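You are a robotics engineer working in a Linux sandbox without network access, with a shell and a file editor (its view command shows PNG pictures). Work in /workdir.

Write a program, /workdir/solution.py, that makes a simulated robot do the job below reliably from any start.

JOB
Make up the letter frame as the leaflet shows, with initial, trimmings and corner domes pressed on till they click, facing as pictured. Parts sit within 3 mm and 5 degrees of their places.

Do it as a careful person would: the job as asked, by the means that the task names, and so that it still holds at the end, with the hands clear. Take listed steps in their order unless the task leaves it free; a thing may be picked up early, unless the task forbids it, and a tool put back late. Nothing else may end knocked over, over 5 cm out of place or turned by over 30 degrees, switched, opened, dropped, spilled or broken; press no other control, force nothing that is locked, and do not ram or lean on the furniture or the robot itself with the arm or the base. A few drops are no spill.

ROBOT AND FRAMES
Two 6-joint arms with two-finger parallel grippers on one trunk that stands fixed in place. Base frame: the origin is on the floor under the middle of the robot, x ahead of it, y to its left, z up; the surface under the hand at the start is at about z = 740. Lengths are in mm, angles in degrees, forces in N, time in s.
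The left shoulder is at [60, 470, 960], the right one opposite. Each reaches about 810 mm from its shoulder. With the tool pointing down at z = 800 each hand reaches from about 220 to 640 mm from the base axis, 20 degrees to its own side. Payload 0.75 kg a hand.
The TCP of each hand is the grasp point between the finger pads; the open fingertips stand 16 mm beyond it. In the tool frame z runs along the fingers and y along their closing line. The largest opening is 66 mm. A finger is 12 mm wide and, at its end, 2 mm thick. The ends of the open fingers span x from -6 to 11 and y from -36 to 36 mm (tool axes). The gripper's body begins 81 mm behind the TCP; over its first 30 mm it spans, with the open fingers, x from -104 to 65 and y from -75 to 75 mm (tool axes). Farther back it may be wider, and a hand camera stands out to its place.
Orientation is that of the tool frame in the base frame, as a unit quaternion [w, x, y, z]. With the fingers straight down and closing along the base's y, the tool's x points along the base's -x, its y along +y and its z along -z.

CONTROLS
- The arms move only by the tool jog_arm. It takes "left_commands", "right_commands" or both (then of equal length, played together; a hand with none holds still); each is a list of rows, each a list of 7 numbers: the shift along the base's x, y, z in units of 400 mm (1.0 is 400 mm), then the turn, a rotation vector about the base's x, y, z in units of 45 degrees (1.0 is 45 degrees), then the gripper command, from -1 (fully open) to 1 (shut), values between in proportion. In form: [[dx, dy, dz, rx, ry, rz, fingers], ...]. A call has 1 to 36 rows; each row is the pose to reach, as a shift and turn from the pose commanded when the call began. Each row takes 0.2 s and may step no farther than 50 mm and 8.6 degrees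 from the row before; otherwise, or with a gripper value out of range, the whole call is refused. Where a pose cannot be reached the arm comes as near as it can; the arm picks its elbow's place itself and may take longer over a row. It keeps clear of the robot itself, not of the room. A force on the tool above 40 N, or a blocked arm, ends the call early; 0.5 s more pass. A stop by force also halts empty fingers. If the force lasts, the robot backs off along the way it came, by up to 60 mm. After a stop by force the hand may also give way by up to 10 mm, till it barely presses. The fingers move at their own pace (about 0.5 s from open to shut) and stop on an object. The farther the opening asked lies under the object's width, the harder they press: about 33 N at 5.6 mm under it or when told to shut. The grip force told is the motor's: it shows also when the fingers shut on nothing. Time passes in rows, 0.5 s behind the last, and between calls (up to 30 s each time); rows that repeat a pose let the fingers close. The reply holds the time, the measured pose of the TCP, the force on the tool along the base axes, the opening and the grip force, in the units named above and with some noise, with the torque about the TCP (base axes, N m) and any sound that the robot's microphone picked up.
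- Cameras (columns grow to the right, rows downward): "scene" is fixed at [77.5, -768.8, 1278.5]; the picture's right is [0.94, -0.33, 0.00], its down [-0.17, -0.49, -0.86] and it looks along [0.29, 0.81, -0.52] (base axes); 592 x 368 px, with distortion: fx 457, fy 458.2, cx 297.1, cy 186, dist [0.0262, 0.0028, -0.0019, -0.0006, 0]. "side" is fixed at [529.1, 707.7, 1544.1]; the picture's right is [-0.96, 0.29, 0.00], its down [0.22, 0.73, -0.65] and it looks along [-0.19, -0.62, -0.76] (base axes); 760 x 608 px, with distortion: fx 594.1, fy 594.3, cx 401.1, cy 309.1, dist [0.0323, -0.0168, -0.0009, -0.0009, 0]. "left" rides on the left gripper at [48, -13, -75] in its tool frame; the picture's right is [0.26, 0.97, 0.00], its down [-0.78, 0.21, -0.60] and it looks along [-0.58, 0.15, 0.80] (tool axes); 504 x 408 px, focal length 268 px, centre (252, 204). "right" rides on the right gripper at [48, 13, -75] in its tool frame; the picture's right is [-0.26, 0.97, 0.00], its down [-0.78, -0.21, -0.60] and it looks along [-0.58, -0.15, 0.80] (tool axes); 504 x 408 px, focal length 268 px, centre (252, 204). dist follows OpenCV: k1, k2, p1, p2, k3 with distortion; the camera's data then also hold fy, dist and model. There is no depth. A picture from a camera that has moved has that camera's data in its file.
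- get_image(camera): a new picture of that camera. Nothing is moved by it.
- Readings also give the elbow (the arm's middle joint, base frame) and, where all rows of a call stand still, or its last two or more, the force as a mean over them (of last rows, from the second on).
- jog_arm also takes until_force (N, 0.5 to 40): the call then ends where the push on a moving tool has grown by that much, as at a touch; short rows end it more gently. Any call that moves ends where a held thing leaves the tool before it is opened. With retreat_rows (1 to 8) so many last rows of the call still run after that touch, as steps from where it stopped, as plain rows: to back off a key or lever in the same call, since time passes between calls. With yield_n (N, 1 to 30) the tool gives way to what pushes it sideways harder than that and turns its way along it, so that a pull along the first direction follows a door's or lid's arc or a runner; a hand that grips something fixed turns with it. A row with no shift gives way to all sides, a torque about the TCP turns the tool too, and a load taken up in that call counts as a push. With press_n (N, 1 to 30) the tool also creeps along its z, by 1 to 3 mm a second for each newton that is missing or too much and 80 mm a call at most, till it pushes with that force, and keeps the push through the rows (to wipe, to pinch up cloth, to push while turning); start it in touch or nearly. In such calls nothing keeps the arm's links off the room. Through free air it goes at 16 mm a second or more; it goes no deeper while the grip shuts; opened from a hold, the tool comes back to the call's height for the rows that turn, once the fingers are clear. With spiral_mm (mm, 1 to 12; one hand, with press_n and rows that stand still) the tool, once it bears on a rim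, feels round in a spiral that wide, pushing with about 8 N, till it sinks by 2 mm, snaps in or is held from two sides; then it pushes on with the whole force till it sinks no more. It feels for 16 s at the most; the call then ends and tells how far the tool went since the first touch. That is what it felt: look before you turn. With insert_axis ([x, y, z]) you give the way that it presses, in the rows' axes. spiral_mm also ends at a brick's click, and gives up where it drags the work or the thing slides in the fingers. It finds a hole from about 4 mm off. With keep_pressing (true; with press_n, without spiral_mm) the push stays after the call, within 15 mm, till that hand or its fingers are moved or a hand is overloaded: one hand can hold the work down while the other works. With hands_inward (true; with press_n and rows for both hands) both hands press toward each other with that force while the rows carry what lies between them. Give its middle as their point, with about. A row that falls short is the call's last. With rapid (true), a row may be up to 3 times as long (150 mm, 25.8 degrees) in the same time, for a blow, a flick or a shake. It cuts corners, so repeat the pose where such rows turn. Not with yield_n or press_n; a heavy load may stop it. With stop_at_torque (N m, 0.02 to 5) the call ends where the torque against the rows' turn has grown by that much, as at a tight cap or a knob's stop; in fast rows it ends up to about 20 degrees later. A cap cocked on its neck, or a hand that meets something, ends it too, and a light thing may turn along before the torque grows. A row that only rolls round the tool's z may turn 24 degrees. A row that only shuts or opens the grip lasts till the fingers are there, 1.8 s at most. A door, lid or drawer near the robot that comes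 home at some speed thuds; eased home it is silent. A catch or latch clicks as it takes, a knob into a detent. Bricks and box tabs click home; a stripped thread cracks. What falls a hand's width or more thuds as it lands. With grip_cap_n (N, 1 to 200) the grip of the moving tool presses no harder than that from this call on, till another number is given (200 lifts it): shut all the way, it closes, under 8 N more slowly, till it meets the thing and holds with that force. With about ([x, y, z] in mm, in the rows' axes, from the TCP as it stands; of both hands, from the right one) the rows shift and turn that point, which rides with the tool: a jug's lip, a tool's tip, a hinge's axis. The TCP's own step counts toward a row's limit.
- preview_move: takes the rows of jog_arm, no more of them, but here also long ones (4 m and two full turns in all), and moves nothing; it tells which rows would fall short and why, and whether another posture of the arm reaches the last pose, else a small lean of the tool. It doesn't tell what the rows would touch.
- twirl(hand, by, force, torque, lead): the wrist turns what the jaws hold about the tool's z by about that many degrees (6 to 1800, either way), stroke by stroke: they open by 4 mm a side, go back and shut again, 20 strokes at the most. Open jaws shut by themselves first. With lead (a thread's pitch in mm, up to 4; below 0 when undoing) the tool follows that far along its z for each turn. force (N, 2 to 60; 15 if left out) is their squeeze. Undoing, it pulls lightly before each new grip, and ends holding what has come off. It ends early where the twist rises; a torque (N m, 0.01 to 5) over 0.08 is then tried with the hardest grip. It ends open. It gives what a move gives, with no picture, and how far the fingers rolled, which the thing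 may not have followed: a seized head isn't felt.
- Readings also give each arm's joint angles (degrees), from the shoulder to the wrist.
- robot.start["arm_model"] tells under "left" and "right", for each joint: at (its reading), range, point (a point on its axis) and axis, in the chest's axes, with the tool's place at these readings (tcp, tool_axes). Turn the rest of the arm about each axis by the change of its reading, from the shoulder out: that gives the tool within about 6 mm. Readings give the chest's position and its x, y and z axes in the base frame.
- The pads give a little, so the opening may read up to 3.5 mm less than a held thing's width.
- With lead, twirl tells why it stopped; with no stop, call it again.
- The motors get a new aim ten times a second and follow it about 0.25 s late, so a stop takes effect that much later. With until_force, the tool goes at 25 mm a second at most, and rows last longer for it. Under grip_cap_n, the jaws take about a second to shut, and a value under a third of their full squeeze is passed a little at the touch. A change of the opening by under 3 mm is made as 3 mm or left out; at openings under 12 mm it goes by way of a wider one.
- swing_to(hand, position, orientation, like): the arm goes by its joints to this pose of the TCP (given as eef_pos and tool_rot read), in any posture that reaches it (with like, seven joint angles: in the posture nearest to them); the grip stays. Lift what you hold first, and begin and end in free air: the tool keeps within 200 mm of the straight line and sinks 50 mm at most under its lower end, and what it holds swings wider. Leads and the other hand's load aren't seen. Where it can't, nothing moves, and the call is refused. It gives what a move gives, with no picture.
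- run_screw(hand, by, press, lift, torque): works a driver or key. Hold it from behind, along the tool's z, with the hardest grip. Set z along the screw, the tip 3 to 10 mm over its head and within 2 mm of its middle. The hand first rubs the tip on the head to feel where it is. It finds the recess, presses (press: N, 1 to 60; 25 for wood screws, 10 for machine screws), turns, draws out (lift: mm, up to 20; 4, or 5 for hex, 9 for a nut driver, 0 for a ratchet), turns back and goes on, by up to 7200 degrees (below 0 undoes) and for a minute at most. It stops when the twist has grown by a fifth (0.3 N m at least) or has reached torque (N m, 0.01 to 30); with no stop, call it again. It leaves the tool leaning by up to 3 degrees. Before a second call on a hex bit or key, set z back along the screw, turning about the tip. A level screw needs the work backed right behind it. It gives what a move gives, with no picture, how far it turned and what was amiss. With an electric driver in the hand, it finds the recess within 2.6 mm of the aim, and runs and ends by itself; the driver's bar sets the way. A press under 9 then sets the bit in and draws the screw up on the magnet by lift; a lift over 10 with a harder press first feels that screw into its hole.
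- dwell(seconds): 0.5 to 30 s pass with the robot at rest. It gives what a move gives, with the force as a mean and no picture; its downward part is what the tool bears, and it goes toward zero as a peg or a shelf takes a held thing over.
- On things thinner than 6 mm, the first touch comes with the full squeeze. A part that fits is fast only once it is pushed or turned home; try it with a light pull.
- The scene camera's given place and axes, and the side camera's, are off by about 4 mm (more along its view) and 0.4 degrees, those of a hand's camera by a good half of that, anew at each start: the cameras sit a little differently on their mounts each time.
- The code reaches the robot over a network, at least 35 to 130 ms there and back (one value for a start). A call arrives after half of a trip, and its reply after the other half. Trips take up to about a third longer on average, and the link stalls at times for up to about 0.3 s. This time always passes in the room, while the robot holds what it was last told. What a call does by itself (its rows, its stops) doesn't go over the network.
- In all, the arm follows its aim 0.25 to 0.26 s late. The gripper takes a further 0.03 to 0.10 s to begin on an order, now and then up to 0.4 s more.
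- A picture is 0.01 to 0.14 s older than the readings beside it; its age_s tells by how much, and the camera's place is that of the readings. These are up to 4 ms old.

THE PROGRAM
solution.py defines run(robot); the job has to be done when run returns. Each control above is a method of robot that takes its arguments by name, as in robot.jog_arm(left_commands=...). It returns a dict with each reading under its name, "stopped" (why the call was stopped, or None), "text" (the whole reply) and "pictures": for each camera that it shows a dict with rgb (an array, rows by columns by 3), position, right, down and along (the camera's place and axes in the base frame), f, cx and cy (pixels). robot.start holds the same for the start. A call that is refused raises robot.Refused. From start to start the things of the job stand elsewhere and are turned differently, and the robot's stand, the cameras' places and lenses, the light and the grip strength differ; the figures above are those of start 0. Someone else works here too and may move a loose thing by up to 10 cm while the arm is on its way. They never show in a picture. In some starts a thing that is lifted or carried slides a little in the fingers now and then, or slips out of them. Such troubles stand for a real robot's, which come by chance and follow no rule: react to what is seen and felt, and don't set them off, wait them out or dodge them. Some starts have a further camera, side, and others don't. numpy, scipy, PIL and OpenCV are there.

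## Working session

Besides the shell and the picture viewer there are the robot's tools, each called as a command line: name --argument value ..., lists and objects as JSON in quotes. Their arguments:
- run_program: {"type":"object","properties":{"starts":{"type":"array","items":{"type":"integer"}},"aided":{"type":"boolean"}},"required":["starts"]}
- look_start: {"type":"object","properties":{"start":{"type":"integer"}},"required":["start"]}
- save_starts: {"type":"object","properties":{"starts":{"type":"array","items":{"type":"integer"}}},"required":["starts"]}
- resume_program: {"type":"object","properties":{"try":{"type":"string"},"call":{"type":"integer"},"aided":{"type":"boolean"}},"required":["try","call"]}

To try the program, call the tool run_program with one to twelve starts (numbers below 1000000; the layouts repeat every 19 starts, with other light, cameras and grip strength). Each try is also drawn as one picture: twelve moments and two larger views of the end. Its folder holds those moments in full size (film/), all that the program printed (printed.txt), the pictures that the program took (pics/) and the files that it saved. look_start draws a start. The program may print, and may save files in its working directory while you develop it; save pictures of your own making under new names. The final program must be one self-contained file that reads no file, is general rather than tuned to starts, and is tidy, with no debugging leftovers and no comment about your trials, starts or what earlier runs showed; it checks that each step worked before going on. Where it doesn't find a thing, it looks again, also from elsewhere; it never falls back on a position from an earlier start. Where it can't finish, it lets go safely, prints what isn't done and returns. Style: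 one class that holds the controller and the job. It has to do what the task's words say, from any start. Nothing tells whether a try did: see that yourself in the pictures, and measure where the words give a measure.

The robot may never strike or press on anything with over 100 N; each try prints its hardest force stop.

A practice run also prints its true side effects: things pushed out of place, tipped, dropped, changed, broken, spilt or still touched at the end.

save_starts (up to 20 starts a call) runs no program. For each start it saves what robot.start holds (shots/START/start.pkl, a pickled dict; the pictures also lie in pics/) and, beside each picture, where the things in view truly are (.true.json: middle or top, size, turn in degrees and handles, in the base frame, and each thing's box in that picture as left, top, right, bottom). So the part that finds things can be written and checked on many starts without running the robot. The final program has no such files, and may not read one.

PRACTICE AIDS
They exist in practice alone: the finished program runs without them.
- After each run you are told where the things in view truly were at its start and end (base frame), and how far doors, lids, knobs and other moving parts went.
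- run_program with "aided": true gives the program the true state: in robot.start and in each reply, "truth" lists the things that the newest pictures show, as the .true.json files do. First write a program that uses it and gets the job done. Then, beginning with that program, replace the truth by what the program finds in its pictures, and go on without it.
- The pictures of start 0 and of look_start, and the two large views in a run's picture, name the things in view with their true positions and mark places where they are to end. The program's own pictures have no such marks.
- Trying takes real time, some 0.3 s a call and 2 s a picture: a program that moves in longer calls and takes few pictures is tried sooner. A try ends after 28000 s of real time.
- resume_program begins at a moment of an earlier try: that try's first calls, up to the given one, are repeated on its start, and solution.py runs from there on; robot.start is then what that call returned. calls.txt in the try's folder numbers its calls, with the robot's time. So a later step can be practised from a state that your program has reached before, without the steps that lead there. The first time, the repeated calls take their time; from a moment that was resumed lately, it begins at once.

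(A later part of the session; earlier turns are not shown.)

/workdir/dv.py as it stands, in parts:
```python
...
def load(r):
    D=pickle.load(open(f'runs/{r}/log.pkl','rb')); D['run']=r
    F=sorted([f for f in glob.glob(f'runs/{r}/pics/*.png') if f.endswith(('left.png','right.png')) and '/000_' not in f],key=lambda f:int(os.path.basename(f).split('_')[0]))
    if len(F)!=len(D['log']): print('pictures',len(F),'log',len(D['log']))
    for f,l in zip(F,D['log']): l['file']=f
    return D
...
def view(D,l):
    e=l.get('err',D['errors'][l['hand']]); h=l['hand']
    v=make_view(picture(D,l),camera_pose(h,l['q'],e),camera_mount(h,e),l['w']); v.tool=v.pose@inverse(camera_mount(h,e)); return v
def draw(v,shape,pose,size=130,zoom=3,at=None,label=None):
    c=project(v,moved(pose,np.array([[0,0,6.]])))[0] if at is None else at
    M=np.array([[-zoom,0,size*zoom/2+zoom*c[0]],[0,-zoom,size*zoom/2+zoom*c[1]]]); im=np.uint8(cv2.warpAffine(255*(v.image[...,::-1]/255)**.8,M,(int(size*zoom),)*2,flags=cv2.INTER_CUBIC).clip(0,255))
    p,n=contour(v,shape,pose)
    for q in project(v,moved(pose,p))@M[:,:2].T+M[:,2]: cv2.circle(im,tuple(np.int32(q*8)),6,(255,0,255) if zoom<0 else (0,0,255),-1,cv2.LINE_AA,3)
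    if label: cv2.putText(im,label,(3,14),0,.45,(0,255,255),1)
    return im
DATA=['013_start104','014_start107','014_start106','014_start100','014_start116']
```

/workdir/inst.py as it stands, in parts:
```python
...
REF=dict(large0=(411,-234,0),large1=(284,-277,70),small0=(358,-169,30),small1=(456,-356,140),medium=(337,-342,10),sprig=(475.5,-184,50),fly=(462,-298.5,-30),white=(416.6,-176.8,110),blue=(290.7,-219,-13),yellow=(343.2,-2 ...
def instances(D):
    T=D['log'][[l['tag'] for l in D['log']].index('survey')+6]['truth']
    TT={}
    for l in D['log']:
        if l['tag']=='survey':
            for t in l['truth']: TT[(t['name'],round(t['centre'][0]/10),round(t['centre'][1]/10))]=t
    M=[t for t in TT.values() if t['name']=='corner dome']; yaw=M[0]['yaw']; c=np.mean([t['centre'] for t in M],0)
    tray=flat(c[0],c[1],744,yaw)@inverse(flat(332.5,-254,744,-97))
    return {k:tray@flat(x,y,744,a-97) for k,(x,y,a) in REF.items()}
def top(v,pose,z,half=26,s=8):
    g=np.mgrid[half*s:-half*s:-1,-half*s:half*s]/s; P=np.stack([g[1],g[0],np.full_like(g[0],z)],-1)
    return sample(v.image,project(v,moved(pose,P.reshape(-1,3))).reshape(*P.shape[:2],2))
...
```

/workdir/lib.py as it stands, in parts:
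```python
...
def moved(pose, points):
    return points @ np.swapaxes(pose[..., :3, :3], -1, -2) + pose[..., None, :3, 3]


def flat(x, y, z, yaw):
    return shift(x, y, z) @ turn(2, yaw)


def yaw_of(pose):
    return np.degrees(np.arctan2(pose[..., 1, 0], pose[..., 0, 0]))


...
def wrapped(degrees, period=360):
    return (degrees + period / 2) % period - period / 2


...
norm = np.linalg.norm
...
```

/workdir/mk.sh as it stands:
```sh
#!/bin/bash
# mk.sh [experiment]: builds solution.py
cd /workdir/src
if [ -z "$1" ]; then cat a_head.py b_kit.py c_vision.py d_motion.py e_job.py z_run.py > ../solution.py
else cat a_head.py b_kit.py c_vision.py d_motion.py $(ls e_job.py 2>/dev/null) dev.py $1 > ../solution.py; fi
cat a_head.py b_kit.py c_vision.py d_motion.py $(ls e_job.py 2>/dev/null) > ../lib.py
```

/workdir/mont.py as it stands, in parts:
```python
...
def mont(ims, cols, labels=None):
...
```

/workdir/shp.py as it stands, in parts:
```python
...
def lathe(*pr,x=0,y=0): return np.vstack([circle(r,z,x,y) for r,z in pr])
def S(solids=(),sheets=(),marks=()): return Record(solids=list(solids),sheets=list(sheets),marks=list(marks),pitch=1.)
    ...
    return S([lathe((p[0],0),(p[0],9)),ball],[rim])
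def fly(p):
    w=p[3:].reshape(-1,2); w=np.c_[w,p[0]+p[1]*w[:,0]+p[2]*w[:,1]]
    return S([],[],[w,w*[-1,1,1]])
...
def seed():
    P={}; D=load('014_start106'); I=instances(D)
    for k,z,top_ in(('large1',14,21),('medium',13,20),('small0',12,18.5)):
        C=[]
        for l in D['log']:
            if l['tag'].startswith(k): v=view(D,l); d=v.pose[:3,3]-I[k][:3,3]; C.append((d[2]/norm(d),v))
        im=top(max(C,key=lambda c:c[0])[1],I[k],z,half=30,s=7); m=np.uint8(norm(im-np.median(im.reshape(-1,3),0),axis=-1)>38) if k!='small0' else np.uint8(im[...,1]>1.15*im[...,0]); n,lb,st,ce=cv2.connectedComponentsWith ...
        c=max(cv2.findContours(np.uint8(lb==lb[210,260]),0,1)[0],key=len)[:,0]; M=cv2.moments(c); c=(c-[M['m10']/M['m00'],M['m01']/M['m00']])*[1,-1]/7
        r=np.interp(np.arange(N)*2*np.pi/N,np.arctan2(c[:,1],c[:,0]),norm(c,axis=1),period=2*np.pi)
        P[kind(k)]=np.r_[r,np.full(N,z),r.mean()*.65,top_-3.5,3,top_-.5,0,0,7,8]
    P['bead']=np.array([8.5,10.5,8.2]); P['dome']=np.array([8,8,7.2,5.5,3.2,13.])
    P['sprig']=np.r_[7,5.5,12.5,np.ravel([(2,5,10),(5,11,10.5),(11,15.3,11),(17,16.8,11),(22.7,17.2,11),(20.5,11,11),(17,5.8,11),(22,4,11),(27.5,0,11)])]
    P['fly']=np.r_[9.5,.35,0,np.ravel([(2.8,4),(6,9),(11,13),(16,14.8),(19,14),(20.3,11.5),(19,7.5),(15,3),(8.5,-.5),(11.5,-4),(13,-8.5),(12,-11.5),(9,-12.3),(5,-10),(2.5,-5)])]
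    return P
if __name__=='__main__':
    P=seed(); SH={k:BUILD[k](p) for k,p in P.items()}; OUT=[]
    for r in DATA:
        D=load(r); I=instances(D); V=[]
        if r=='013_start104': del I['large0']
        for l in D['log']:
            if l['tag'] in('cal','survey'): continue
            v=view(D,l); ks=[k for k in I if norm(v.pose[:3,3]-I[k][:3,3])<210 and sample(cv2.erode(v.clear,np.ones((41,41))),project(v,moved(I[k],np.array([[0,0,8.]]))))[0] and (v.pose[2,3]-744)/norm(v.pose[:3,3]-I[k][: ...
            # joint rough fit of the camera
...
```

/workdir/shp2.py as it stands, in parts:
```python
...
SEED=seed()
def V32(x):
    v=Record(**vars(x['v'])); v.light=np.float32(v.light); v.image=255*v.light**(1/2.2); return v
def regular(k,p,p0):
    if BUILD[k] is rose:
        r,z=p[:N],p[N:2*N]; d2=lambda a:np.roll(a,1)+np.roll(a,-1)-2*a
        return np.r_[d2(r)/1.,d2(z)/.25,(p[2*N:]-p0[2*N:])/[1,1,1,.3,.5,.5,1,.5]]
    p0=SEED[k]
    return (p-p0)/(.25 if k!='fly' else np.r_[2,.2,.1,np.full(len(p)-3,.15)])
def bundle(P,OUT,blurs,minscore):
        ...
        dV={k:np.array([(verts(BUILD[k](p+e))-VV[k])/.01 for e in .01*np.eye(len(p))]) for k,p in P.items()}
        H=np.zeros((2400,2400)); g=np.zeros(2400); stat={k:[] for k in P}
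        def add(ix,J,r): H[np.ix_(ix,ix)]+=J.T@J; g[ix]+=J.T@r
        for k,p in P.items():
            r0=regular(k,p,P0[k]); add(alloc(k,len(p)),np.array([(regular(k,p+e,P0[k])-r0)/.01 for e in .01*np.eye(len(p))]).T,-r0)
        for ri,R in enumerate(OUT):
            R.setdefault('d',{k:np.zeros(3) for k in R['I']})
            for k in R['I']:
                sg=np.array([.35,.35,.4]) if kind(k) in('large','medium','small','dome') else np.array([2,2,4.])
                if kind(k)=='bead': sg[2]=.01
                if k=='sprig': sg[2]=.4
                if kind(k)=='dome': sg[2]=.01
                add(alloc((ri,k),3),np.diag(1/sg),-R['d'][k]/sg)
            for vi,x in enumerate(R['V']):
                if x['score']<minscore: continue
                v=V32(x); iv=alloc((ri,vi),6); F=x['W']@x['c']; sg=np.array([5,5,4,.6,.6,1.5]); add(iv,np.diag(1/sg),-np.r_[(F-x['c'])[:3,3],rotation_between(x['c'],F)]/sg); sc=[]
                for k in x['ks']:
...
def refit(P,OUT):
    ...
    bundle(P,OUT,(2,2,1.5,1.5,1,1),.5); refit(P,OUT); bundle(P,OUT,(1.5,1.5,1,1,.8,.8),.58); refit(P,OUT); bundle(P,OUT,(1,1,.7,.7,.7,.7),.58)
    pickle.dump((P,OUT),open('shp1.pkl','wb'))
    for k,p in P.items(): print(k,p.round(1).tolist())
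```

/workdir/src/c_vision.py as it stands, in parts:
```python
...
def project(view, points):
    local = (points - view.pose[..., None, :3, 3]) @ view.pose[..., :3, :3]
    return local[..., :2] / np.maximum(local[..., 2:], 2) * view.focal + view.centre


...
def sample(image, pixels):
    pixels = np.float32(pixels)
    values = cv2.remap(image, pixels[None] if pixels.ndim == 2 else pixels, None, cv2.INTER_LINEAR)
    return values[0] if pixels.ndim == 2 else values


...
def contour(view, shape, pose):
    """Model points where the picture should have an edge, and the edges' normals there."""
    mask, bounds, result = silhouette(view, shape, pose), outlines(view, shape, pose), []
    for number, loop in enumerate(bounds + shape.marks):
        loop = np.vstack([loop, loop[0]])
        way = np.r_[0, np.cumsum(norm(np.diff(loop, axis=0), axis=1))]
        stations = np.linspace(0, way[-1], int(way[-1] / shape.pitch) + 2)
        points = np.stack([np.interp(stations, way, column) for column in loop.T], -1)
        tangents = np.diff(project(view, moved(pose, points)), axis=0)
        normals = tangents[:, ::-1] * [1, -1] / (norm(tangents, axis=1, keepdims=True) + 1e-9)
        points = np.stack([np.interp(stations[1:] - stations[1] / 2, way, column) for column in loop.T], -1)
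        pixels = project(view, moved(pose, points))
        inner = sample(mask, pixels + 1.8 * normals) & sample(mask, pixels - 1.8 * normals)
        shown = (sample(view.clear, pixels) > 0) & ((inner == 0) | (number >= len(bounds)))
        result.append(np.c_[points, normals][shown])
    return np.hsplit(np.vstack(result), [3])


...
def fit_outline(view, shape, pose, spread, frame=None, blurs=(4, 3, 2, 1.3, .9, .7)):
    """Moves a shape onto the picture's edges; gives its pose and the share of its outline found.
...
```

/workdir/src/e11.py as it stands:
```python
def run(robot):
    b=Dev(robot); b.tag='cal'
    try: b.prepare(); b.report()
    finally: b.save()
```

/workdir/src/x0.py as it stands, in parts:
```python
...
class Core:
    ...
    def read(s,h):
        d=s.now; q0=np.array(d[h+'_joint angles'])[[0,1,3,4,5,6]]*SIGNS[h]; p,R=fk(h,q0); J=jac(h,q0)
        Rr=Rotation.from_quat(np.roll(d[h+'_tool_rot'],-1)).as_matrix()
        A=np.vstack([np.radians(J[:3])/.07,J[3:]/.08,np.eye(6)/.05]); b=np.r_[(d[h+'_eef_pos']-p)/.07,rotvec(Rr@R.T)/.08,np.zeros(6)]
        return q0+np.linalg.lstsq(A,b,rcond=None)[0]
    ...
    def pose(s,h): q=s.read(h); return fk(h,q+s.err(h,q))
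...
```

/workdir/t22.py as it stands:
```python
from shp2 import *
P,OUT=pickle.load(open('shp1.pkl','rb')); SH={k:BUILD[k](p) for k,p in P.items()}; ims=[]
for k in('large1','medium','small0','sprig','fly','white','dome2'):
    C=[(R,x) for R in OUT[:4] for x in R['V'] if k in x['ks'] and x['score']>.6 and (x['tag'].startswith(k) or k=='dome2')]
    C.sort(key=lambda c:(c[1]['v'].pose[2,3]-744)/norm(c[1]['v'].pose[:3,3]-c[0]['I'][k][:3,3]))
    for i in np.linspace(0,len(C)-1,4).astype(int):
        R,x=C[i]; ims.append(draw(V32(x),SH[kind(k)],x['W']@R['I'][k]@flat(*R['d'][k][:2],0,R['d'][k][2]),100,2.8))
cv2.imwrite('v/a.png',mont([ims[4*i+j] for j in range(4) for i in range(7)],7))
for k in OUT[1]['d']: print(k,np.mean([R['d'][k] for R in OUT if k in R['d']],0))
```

```bash
cd /workdir; python - <<'EOF'
s=open('inst.py').read()
a=s.index('REF='); b=s.index('def instances')
s=s[:a]+"REF=dict(large0=(410.5,-234,0.15),large1=(284.36,-277.18,70.15),small0=(357.88,-169.22,30.15),small1=(456.04,-356.32,140.15),medium=(336.97,-342,10.15),sprig=(476,-184,50.15),fly=(462,-298.3,-34.5),white=(416.4,-177.4,110),blue=(291.8,-219.2,-13),yellow=(343.7,-284.3,42),dome0=(277.41,-334.8,0),dome1=(403.63,-291.73,0),dome2=(350.99,-226.83,0),dome3=(298.24,-161.93,0))\n"+s[b:]
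open('inst.py','w').write(s)
s=open('shp.py').read()
a=s.index('def fly(p)'); b=s.index('BUILD=')
s=s[:a]+'''W0=np.array([(2.6,3.5),(4.4,7.2),(7.4,10.6),(11,13.2),(14.8,14.6),(17.8,14.2),(19.4,12),(19.2,9),(17.2,5.8),(14,3),(10.5,1),(7.6,-.4),(10.2,-2.6),(12.2,-5.6),(12.6,-8.8),(11.3,-11.2),(8.8,-11.8),(6,-10.4),(3.8,-7.6),(2.5,-4)])
def normals(w):
    t=np.roll(w,-1,0)-np.roll(w,1,0); return t[:,::-1]*[-1,1]/norm(t,axis=1,keepdims=True)
def fly(p):
    w=W0+normals(W0)*p[10:,None]+[0,p[2]]; o=w+normals(w)*p[3]; w,o=[np.c_[a,p[0]+p[1]*a[:,0]] for a in(w,o)]
    head=lathe(*[(p[7]*np.cos(a),p[6]+p[7]*np.sin(a)) for a in np.radians(range(-60,90,30))],y=p[5]); tail=lathe(*[(1.5*np.cos(a),p[6]+1.5*np.sin(a)) for a in np.radians(range(-60,90,30))],y=p[8])
    return S([lathe((p[4],0),(p[4],9)),np.vstack([head,tail])],[o,o*[-1,1,1]],[w,w*[-1,1,1]])
'''+s[b:]
a=s.index("    P['fly']="); b=s.index('    return P')
s=s[:a]+"    P['fly']=np.r_[9.7,.3,0,1.3,7.3,12.5,11.5,2.4,-9.5,0,np.zeros(len(W0))]\n"+s[b:]
open('shp.py','w').write(s)
s=open('shp2.py').read()
s=s.replace("np.r_[2,.2,.1,np.full(len(p)-3,.15)]","np.r_[2,.2,2,.5,.3,1,1,.3,1,1,np.full(len(p)-10,.4)]").replace("[.35,.35,.4]","[.1,.1,.3]")
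a=s.index("if __name__")
s=s[:a]+'''if __name__=='__main__':
    P,OUT=pickle.load(open('shp1.pkl','rb')); P['fly']=SEED['fly'].copy()
    for R in OUT:
        I=instances(load(R['run'])); R['I']={k:I[k] for k in R['I']}; del R['d']
    bundle(P,OUT,(1.5,1.5,1,1,1),.66); refit(P,OUT); bundle(P,OUT,(1,1,.8,.8,.7,.7,.7,.7),.66)
    pickle.dump((P,OUT),open('shp2.pkl','wb'))
    for k,p in P.items(): print(k,p.round(2 if k=='fly' else 1).tolist())
'''
open('shp2.py','w').write(s)
EOF
python shp2.py | tail -21 | cut -c1-700 | grep -v "^1 \|^0.8"; sed -i 's/shp1.pkl/shp2.pkl/; s/for k in(.large1.*/for k in("fly","sprig"):/; s/len(C)-1,4/len(C)-1,12/; s/^cv2.imwrite.*/cv2.imwrite("v\/a.png",mont(ims[:16],8))/; s/100,2.8/110,2.3/' t22.py; python t22.py
```

```text
013_start104 46 offset [-0.46 -2.73  1.28] [0.93 0.78 0.75] score [0.72 0.75 0.79]
014_start107 46 offset [ 2.77 -0.25 -0.04] [2.19 0.73 4.26] score [0.57 0.75 0.81]
014_start106 45 offset [ 1.07 -4.13 -1.02] [0.98 1.23 0.88] score [0.68 0.72 0.79]
014_start100 46 offset [ 6.45  3.47 -0.48] [0.57 0.68 0.79] score [0.65 0.74 0.79]
014_start116 45 offset [-8.21 -6.17 -0.55] [1.55 2.32 2.52] score [0.51 0.68 0.76]
0.7 {'large': [0.69, 0.41], 'medium': [0.79, 0.33], 'small': [0.74, 0.37], 'bead': [0.72, 0.44], 'dome': [0.81, 0.42], 'sprig': [0.79, 0.34], 'fly': [0.64, 0.5]}
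0.7 {'large': [0.7, 0.41], 'medium': [0.79, 0.33], 'small': [0.73, 0.36], 'bead': [0.71, 0.43], 'dome': [0.85, 0.35], 'sprig': [0.79, 0.33], 'fly': [0.65, 0.49]}
0.7 {'large': [0.7, 0.41], 'medium': [0.79, 0.32], 'small': [0.74, 0.35], 'bead': [0.72, 0.43], 'dome': [0.85, 0.34], 'sprig': [0.79, 0.33], 'fly': [0.64, 0.49]}
0.7 {'large': [0.69, 0.41], 'medium': [0.79, 0.33], 'small': [0.74, 0.36], 'bead': [0.71, 0.43], 'dome': [0.81, 0.41], 'sprig': [0.79, 0.34], 'fly': [0.65, 0.49]}
large [16.6, 15.8, 15.5, 16.3, 16.4, 16.3, 16.6, 16.6, 15.0, 12.5, 14.6, 15.2, 15.8, 16.1, 16.3, 16.1, 15.3, 13.8, 13.6, 15.0, 16.5, 17.6, 18.4, 19.0, 18.7, 18.0, 16.1, 15.4, 15.7, 15.7, 15.5, 15.2, 15.1, 14.3, 12.1, 16.1, 17.2, 17.9, 17.9, 17.3, 13.4, 13.1, 11.8, 10.8, 10.9, 12.5, 14.4, 14.9, 13.9, 12.6, 12.4, 13.3, 13.8, 13.5, 12.9, 12.7, 12.5, 11.9, 11.3, 11.4, 11.5, 11.7, 12.5, 13.1, 13.0, 12.9, 12.4, 11.9, 12.8, 14.2, 15.1, 15.2, 15.2, 14.8, 12.7, 11.1, 12.6, 14.2, 14.4, 13.7, 12.6, 17.0, 3.0, 20.5, -0.6, -0.4, 7.5, 8.0]
medium [14.4, 15.7, 16.4, 16.4, 16.0, 15.6, 14.7, 14.8, 16.0, 16.2, 15.7, 14.7, 13.9, 13.3, 12.2, 12.9, 14.3, 15.3, 16.2, 17.0, 17.1, 16.3, 14.9, 12.8, 13.4, 15.4, 16.9, 17.1, 16.6, 16.3, 16.1, 14.7, 13.9, 15.2, 16.0, 16.3, 16.4, 16.2, 15.2, 13.9, 11.1, 11.7, 12.5, 12.9, 12.9, 13.0, 12.5, 11.1, 11.1, 11.7, 11.9, 11.9, 11.9, 12.1, 11.8, 10.7, 10.6, 11.5, 12.5, 13.3, 13.8, 13.8, 13.4, 12.6, 11.6, 11.4, 12.1, 12.9, 13.6, 14.0, 13.9, 13.0, 11.7, 11.9, 12.5, 12.6, 12.5, 12.3, 12.0, 11.6, 9.3, 18.0, 3.0, 19.5, -0.4, 0.5, 7.5, 8.0]
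small [12.2, 10.9, 12.4, 13.5, 13.9, 13.7, 13.5, 13.4, 13.0, 11.9, 10.5, 11.7, 13.2, 14.1, 14.3, 14.0, 13.4, 12.7, 11.9, 12.2, 13.2, 13.7, 13.9, 13.8, 13.3, 12.4, 13.6, 14.1, 13.8, 13.9, 14.1, 14.0, 13.7, 12.3, 11.9, 12.9, 13.2, 13.3, 13.3, 13.0, 12.2, 11.8, 11.3, 11.3, 11.3, 11.6, 12.4, 13.0, 12.7, 11.7, 10.9, 11.1, 12.0, 12.9, 13.3, 13.6, 13.6, 13.6, 13.2, 12.4, 12.0, 12.2, 12.5, 12.6, 12.4, 12.0, 11.5, 11.6, 11.6, 11.3, 11.4, 12.0, 12.4, 11.9, 11.0, 10.9, 11.0, 11.2, 11.6, 12.0, 10.0, 15.5, 6.2, 18.5, -0.6, 0.4, 7.5, 8.0]
bead [8.7, 11.0, 8.7]
dome [7.8, 7.7, 7.6, 6.2, 3.3, 13.0]
sprig [7.4, 5.7, 12.2, 2.0, 5.1, 9.4, 5.6, 12.3, 10.3, 10.2, 15.3, 11.1, 16.7, 16.6, 11.9, 21.9, 17.1, 12.5, 19.5, 10.3, 11.6, 16.5, 5.5, 11.4, 19.9, 4.5, 13.2, 27.4, 0.0, 14.7]
fly [9.79, 0.32, -0.04, -0.01, 7.27, 12.91, 11.08, 2.31, -9.75, 0.0, -1.01, 1.09, 0.65, 0.84, 0.14, 0.27, -0.23, 0.22, 0.44, -0.39, -0.34, -0.01, -0.06, 0.77, 1.88, 1.6, -0.21, -0.28, 0.11, -0.52]
large0 [ 0.03 -0.09 -0.09]
large1 [-0.05  0.08 -0.1 ]
small0 [ 0.13 -0.02  0.02]
small1 [ 0.09 -0.03  0.11]
medium [ 0.07  0.02 -0.07]
sprig [ 0.1   0.41 -0.06]
fly [-0.43  0.7  -0.27]
white [1.07 0.6  0.  ]
blue [ 0.39 -0.22  0.  ]
yellow [ 0.17  0.07 -0.  ]
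dome0 [-0.01 -0.12  0.  ]
dome1 [-0.12 -0.09  0.  ]
dome2 [-0.01 -0.03 -0.  ]
dome3 [0.12 0.18 0.  ]
```

View /workdir/v/a.png

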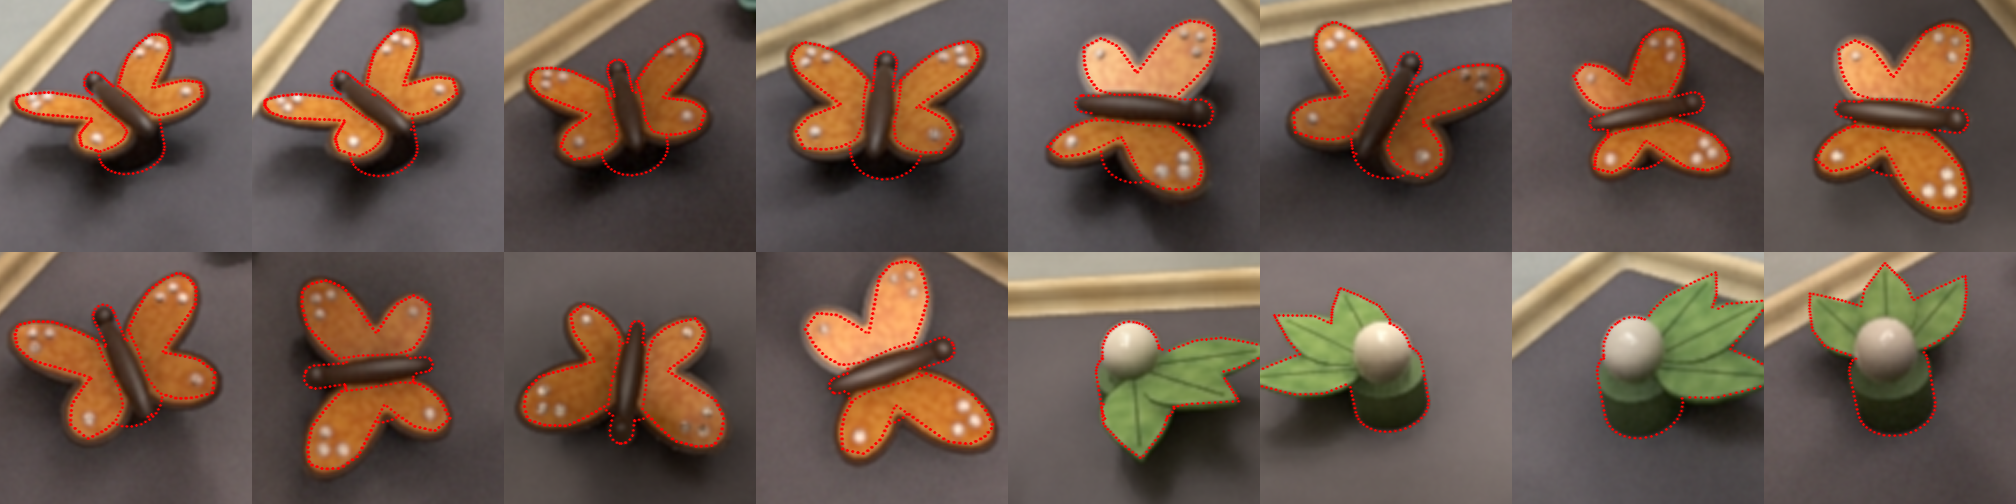

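```bash
cd /workdir; cat > t24.py <<'EOF'
from shp2 import *
P,OUT=pickle.load(open('shp2.pkl','rb')); ims=[]
for k in('yellow','white','blue'):
    A=[]
    for R in OUT[:4]:
        for x in R['V']:
            if k in x['ks'] and x['score']>.7:
                v=V32(x); pose=x['W']@R['I'][k]@flat(*R['d'][k][:2],0,0); d=v.pose[:3,3]-pose[:3,3]
                if d[2]/norm(d)>.65 and norm(d)<150: t=top(v,pose,11,10,25).sum(-1); A.append(t/np.percentile(t,80))
    im=cv2.cvtColor(np.uint8(np.clip(np.mean(A,0)*230,0,255)),cv2.COLOR_GRAY2BGR); print(k,len(A))
    for g in range(-10,11,2):
        for h in range(-10,11,2): cv2.drawMarker(im,(250+25*g,250+25*h),(0,0,255) if g*h==0 else (0,200,0),cv2.MARKER_CROSS,6)
    ims.append(im)
cv2.imwrite('v/a.png',mont(ims,3))
from shp import W0,normals
p=P['fly']; print((W0+normals(W0)*p[10:,None]+[0,p[2]-.4]).round(1).tolist())
EOF
python t24.py
```

```text
yellow 19
white 19
blue 14
[[3.6, 2.9], [3.5, 7.4], [7.0, 10.6], [10.6, 13.5], [14.8, 14.3], [17.9, 14.0], [19.2, 11.5], [19.4, 8.5], [17.5, 5.1], [13.8, 2.9], [10.3, 0.9], [7.6, -0.8], [10.2, -3.1], [12.9, -5.8], [14.5, -9.5], [12.3, -12.9], [8.8, -12.0], [6.2, -10.6], [3.7, -8.1], [3.0, -4.4]]
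```

View /workdir/v/a.png

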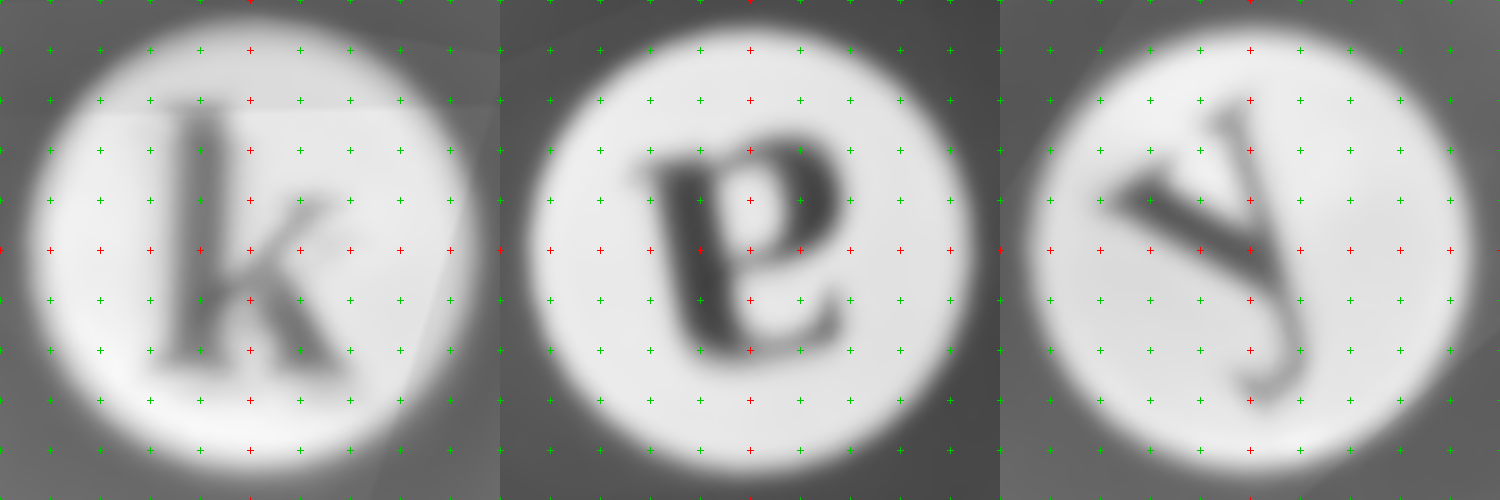

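```bash
cd /workdir; cat > src/b_kit.py <<'EOF'


# ---------------------------------------------------------------- the kit
# Board axes: u to the right and v away from the robot, from the middle of its top face.
# A part's axes are those of the board once it faces as pictured, from the middle of its underside.

def circle(radius, z, u=0., v=0., count=24):
    angles = np.arange(count) * 2 * np.pi / count
    return np.c_[u + radius * np.cos(angles), v + radius * np.sin(angles), z + 0 * angles]


def lathe(*profile, u=0., v=0.):
    return np.vstack([circle(radius, z, u, v) for radius, z in profile])


def ball(radius, z, v=0.):
    return lathe(*[(radius * np.cos(a), z + radius * np.sin(a)) for a in np.radians(range(-60, 90, 20))], v=v)


def level_loop(corners, z):
    return np.c_[np.array(corners, float), np.full(len(corners), z)]


def prism(corners, low, high):
    return np.vstack([level_loop(corners, low), level_loop(corners, high)])


def oblong(left, right, half_width):
    return [(left, -half_width), (right, -half_width), (right, half_width), (left, half_width)]


def shape_of(solids, sheets=(), marks=()):
    """Convex solids and thin sheets make up the silhouette; marks are edges that lie on top."""
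    return Record(solids=list(solids), sheets=list(sheets), marks=list(marks))


def rose_shape(radii, heights, bud):
    rim = circle(np.array(radii), np.array(heights), count=len(radii))
    return shape_of([lathe((7.5, 0), (7.5, 8)), lathe(*bud, u=-.5)], [rim])


def moulding_shape(length, lap):
    """A strip with a hole in each half-lapped end; lap gives the heights of those ends."""
    end = length / 2
    steps = np.linspace(22 - end, end - 22, 5)
    body = [prism(oblong(left, right, 11), 0, 12) for left, right in zip(steps, steps[1:])]
    laps = [prism(oblong(side * end, side * (end - 22), 11), *lap) for side in (1, -1)]
    top = end if lap[1] == 12 else end - 22
    holes = [circle(2.8, lap[1], side * (end - 11)) for side in (1, -1)]
    return shape_of(body + laps, marks=[level_loop(oblong(-top, top, 11), 12)] + holes)


LARGE_ROSE = rose_shape(
    [16.6, 15.8, 15.5, 16.3, 16.4, 16.3, 16.6, 16.6, 15, 12.8, 14.6, 15.2, 15.8, 16.1, 16.3, 16.1, 15.3, 13.8, 13.6, 15,
     16.5, 17.6, 18.4, 19, 18.7, 18, 16.1, 15.4, 15.7, 15.7, 15.5, 15.2, 15.1, 14.3, 14, 16.1, 17.2, 17.9, 17.9, 17.3],
    [13.4, 13.1, 11.8, 10.8, 10.9, 12.5, 14.4, 14.9, 13.9, 12.6, 12.4, 13.3, 13.8, 13.5, 12.9, 12.7, 12.5, 11.9, 11.3, 11.4,
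     11.5, 11.7, 12.5, 13.1, 13, 12.9, 12.4, 11.9, 12.8, 14.2, 15.1, 15.2, 15.2, 14.5, 12.3, 11.1, 12.6, 14.2, 14.4, 13.7],
    [(12, 17.3), (5, 21)])
MEDIUM_ROSE = rose_shape(
    [14.4, 15.7, 16.4, 16.4, 16, 15.6, 14.7, 14.8, 16, 16.2, 15.7, 14.7, 13.9, 13.3, 12.2, 12.9, 14.3, 15.3, 16.2, 17,
     17.1, 16.3, 14.9, 12.8, 13.4, 15.4, 16.9, 17.1, 16.6, 16.3, 16.1, 14.7, 13.9, 15.2, 16, 16.3, 16.4, 16.2, 15.2, 13.9],
    [11.1, 11.7, 12.5, 12.9, 12.9, 13, 12.5, 11.1, 11.1, 11.7, 11.9, 11.9, 11.9, 12.1, 11.8, 10.7, 10.6, 11.5, 12.5, 13.3,
     13.8, 13.8, 13.4, 12.6, 11.6, 11.4, 12.1, 12.9, 13.6, 14, 13.9, 13, 11.7, 11.9, 12.5, 12.6, 12.5, 12.3, 12, 11.6],
    [(9.3, 18), (3, 19.5)])
SMALL_ROSE = rose_shape(
    [12.2, 10.9, 12.4, 13.5, 13.9, 13.7, 13.5, 13.4, 13, 11.9, 10.5, 11.7, 13.2, 14.1, 14.3, 14, 13.4, 12.7, 11.9, 12.2,
     13.2, 13.7, 13.9, 13.8, 13.3, 12.4, 13.6, 14.1, 13.8, 13.9, 14.1, 14, 13.7, 12.3, 11.9, 12.9, 13.2, 13.3, 13.3, 13],
    [12.2, 11.8, 11.3, 11.3, 11.3, 11.6, 12.4, 13, 12.7, 11.7, 10.9, 11.1, 12, 12.9, 13.3, 13.6, 13.6, 13.6, 13.2, 12.4,
     12, 12.2, 12.5, 12.6, 12.4, 12, 11.5, 11.6, 11.6, 11.3, 11.4, 12, 12.4, 11.9, 11, 10.9, 11, 11.2, 11.6, 12],
    [(10, 15.5), (6, 18.5)])
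LEAF = np.array([(2, 5.1, 9.4), (5.6, 12.3, 10.3), (10.2, 15.3, 11.1), (16.7, 16.6, 11.9), (21.9, 17.1, 12.5),
                 (19.5, 10.3, 11.6), (16.5, 5.5, 11.4), (19.9, 4.5, 13.2)])
SPRIG = shape_of([lathe((7.4, 0), (7.4, 9)), ball(5.7, 12.2)],
                 [np.vstack([LEAF, (27.4, 0, 14.7), LEAF[::-1] * [1, -1, 1]])])
WING = np.array([(u, v, 9.8 + .32 * u) for u, v in [
    (3.2, 2.9), (3.8, 7.2), (7, 10.6), (10.6, 13.4), (14.8, 14.3), (17.9, 13.9), (19.3, 11.5), (19.3, 8.5),
    (17.4, 5.2), (13.8, 2.8), (10.3, .8), (7.6, -.8), (10.2, -3.1), (12.7, -5.8), (13.7, -9.3), (12, -12.3),
    (8.8, -12.2), (6.2, -10.6), (3.7, -8.1), (3, -4.4)]])
BUTTERFLY = shape_of([lathe((7.3, 0), (7.3, 9)), np.vstack([ball(2.3, 11.1, 12.5), ball(1.5, 11.1, -10.1)])],
                     [WING, WING * [-1, 1, 1]], [WING, WING * [-1, 1, 1]])
BEAD = shape_of([lathe((8.6, 0), (8.6, 11))], marks=[circle(8.6, 11)])
DOME = shape_of([lathe((7.8, 0), (7.8, 5), (7.5, 8), (6.2, 10.5), (3.3, 12.2), (1, 13))])
CARD = shape_of([prism(oblong(-29, 29, 42), 0, 4)], marks=[circle(2.4, 4, -15, v) for v in (22, -22)])
K_ARM = np.array([(-7.4, 0), (-1.6, 0), (23.7, 34), (5, 34), (-7.4, 17)])
INITIAL = shape_of([prism(part, 0, 12) for part in (oblong(-23.7, -7.4, 34), K_ARM, K_ARM * [1, -1])])
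EOF
sed -i 's|int(way\[-1\] / shape.pitch) + 2|int(way[-1]) + 2|' src/c_vision.py
cat >> src/b_kit.py <<'EOF'
BOARD_SIZE, BOARD_TOP = (230, 180), 748.
PEGS = np.array([(-62, 40, 4), (-52, -4, 4), (-67, -43, 4), (-30, -47, 4), (0, -47, 4), (30, -47, 4),
                 (59, -50, 4), (74, -19, 4), (50, 8, 4), (67, 43, 4), (-15, 40, 5.9), (-15, -4, 5.9)])
CARRY_HEIGHT = 44    # over the board; clears everything that lies on the table
EOF
./mk.sh e11.py; cat > t25.py <<'EOF'
from inst import *
SH={'long moulding':moulding_shape(230,(0,6)),'short moulding':moulding_shape(180,(6,12)),'mount card':CARD,'dotted initial':INITIAL}
ims=[]
for r in DATA:
    D=load(r)
    for l in D['log']:
        if l['tag']!='survey': continue
        v=view(D,l)
        for t in l['truth']:
            if t['name'] not in SH: continue
            s=SH[t['name']]; p0=flat(*t['centre'][:2],t['foot_top_z'][0],t['yaw']); C=np.vstack(s.solids); px=project(v,moved(p0,C))
            if (sample(v.clear,px)>0).mean()<.95: continue
            p,sc=fit_outline(v,s,p0,[5,5,2,.4,.4,2]); print(r[-3:],l['hand'],t['name'],(p-p0)[:3,3],round(wrapped(yaw_of(p)-t['yaw']),1),round(sc,2))
            if r in DATA[:2]:
                sz=np.ptp(px,axis=0).max()+20; ims.append(draw(v,s,p,sz,400/sz,at=(px.max(0)+px.min(0))/2))
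cv2.imwrite('v/a.png',mont(ims[:15],5))
EOF
python t25.py
```

```text
104 left long moulding [ 3.57 -1.47 -1.77] -0.3 0.6
104 left mount card [ 1.76 -4.32 -6.44] -0.6 0.86
104 left mount card [ 3.53  0.36 -6.65] -0.1 0.87
104 left dotted initial [  1.93  -2.28 -13.52] -1.0 0.69
104 right dotted initial [  2.91  -0.66 -10.44] -0.6 0.7
107 left long moulding [ 3.77  0.93 -4.28] 0.0 0.79
107 left short moulding [ 6.45  2.24 -5.65] -0.0 0.77
107 left mount card [ 3.38 -0.45 -5.84] 0.2 0.9
107 left mount card [ 4.74  5.82 -9.79] 0.8 0.83
107 left dotted initial [  6.34  -0.57 -16.01] 0.1 0.75
107 right dotted initial [ 3.73  1.19 -8.36] -0.5 0.71
106 left long moulding [ 5.46 -2.44 -4.33] -0.4 0.8
106 left short moulding [ 7.74 -2.57 -4.78] -1.0 0.7
106 left long moulding [ 5.25 -2.86 -2.97] -0.6 0.77
106 left mount card [ 5.43  2.04 -7.26] 0.3 0.85
106 left dotted initial [ 4.15 -2.3  -9.99] -0.3 0.72
106 right dotted initial [  5.12  -4.4  -11.58] 0.7 0.69
100 left short moulding [ 0.28  7.95 -2.37] 0.5 0.72
100 left short moulding [ 0.13  7.96 -2.02] 0.4 0.7
100 left long moulding [ 4.6   7.11 -5.03] 0.6 0.67
100 left dotted initial [  8.9   -3.57 -20.64] 0.1 0.72
100 right dotted initial [  7.69   4.79 -23.02] 0.4 0.66
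116 left long moulding [-2.28 -2.42 -0.25] -0.2 0.72
116 left mount card [-1.42 -0.49 -9.38] -0.3 0.87
116 left dotted initial [  0.95  -4.57 -27.66] -0.7 0.63
116 right dotted initial [  1.63  -1.32 -23.65] -3.7 0.46
```

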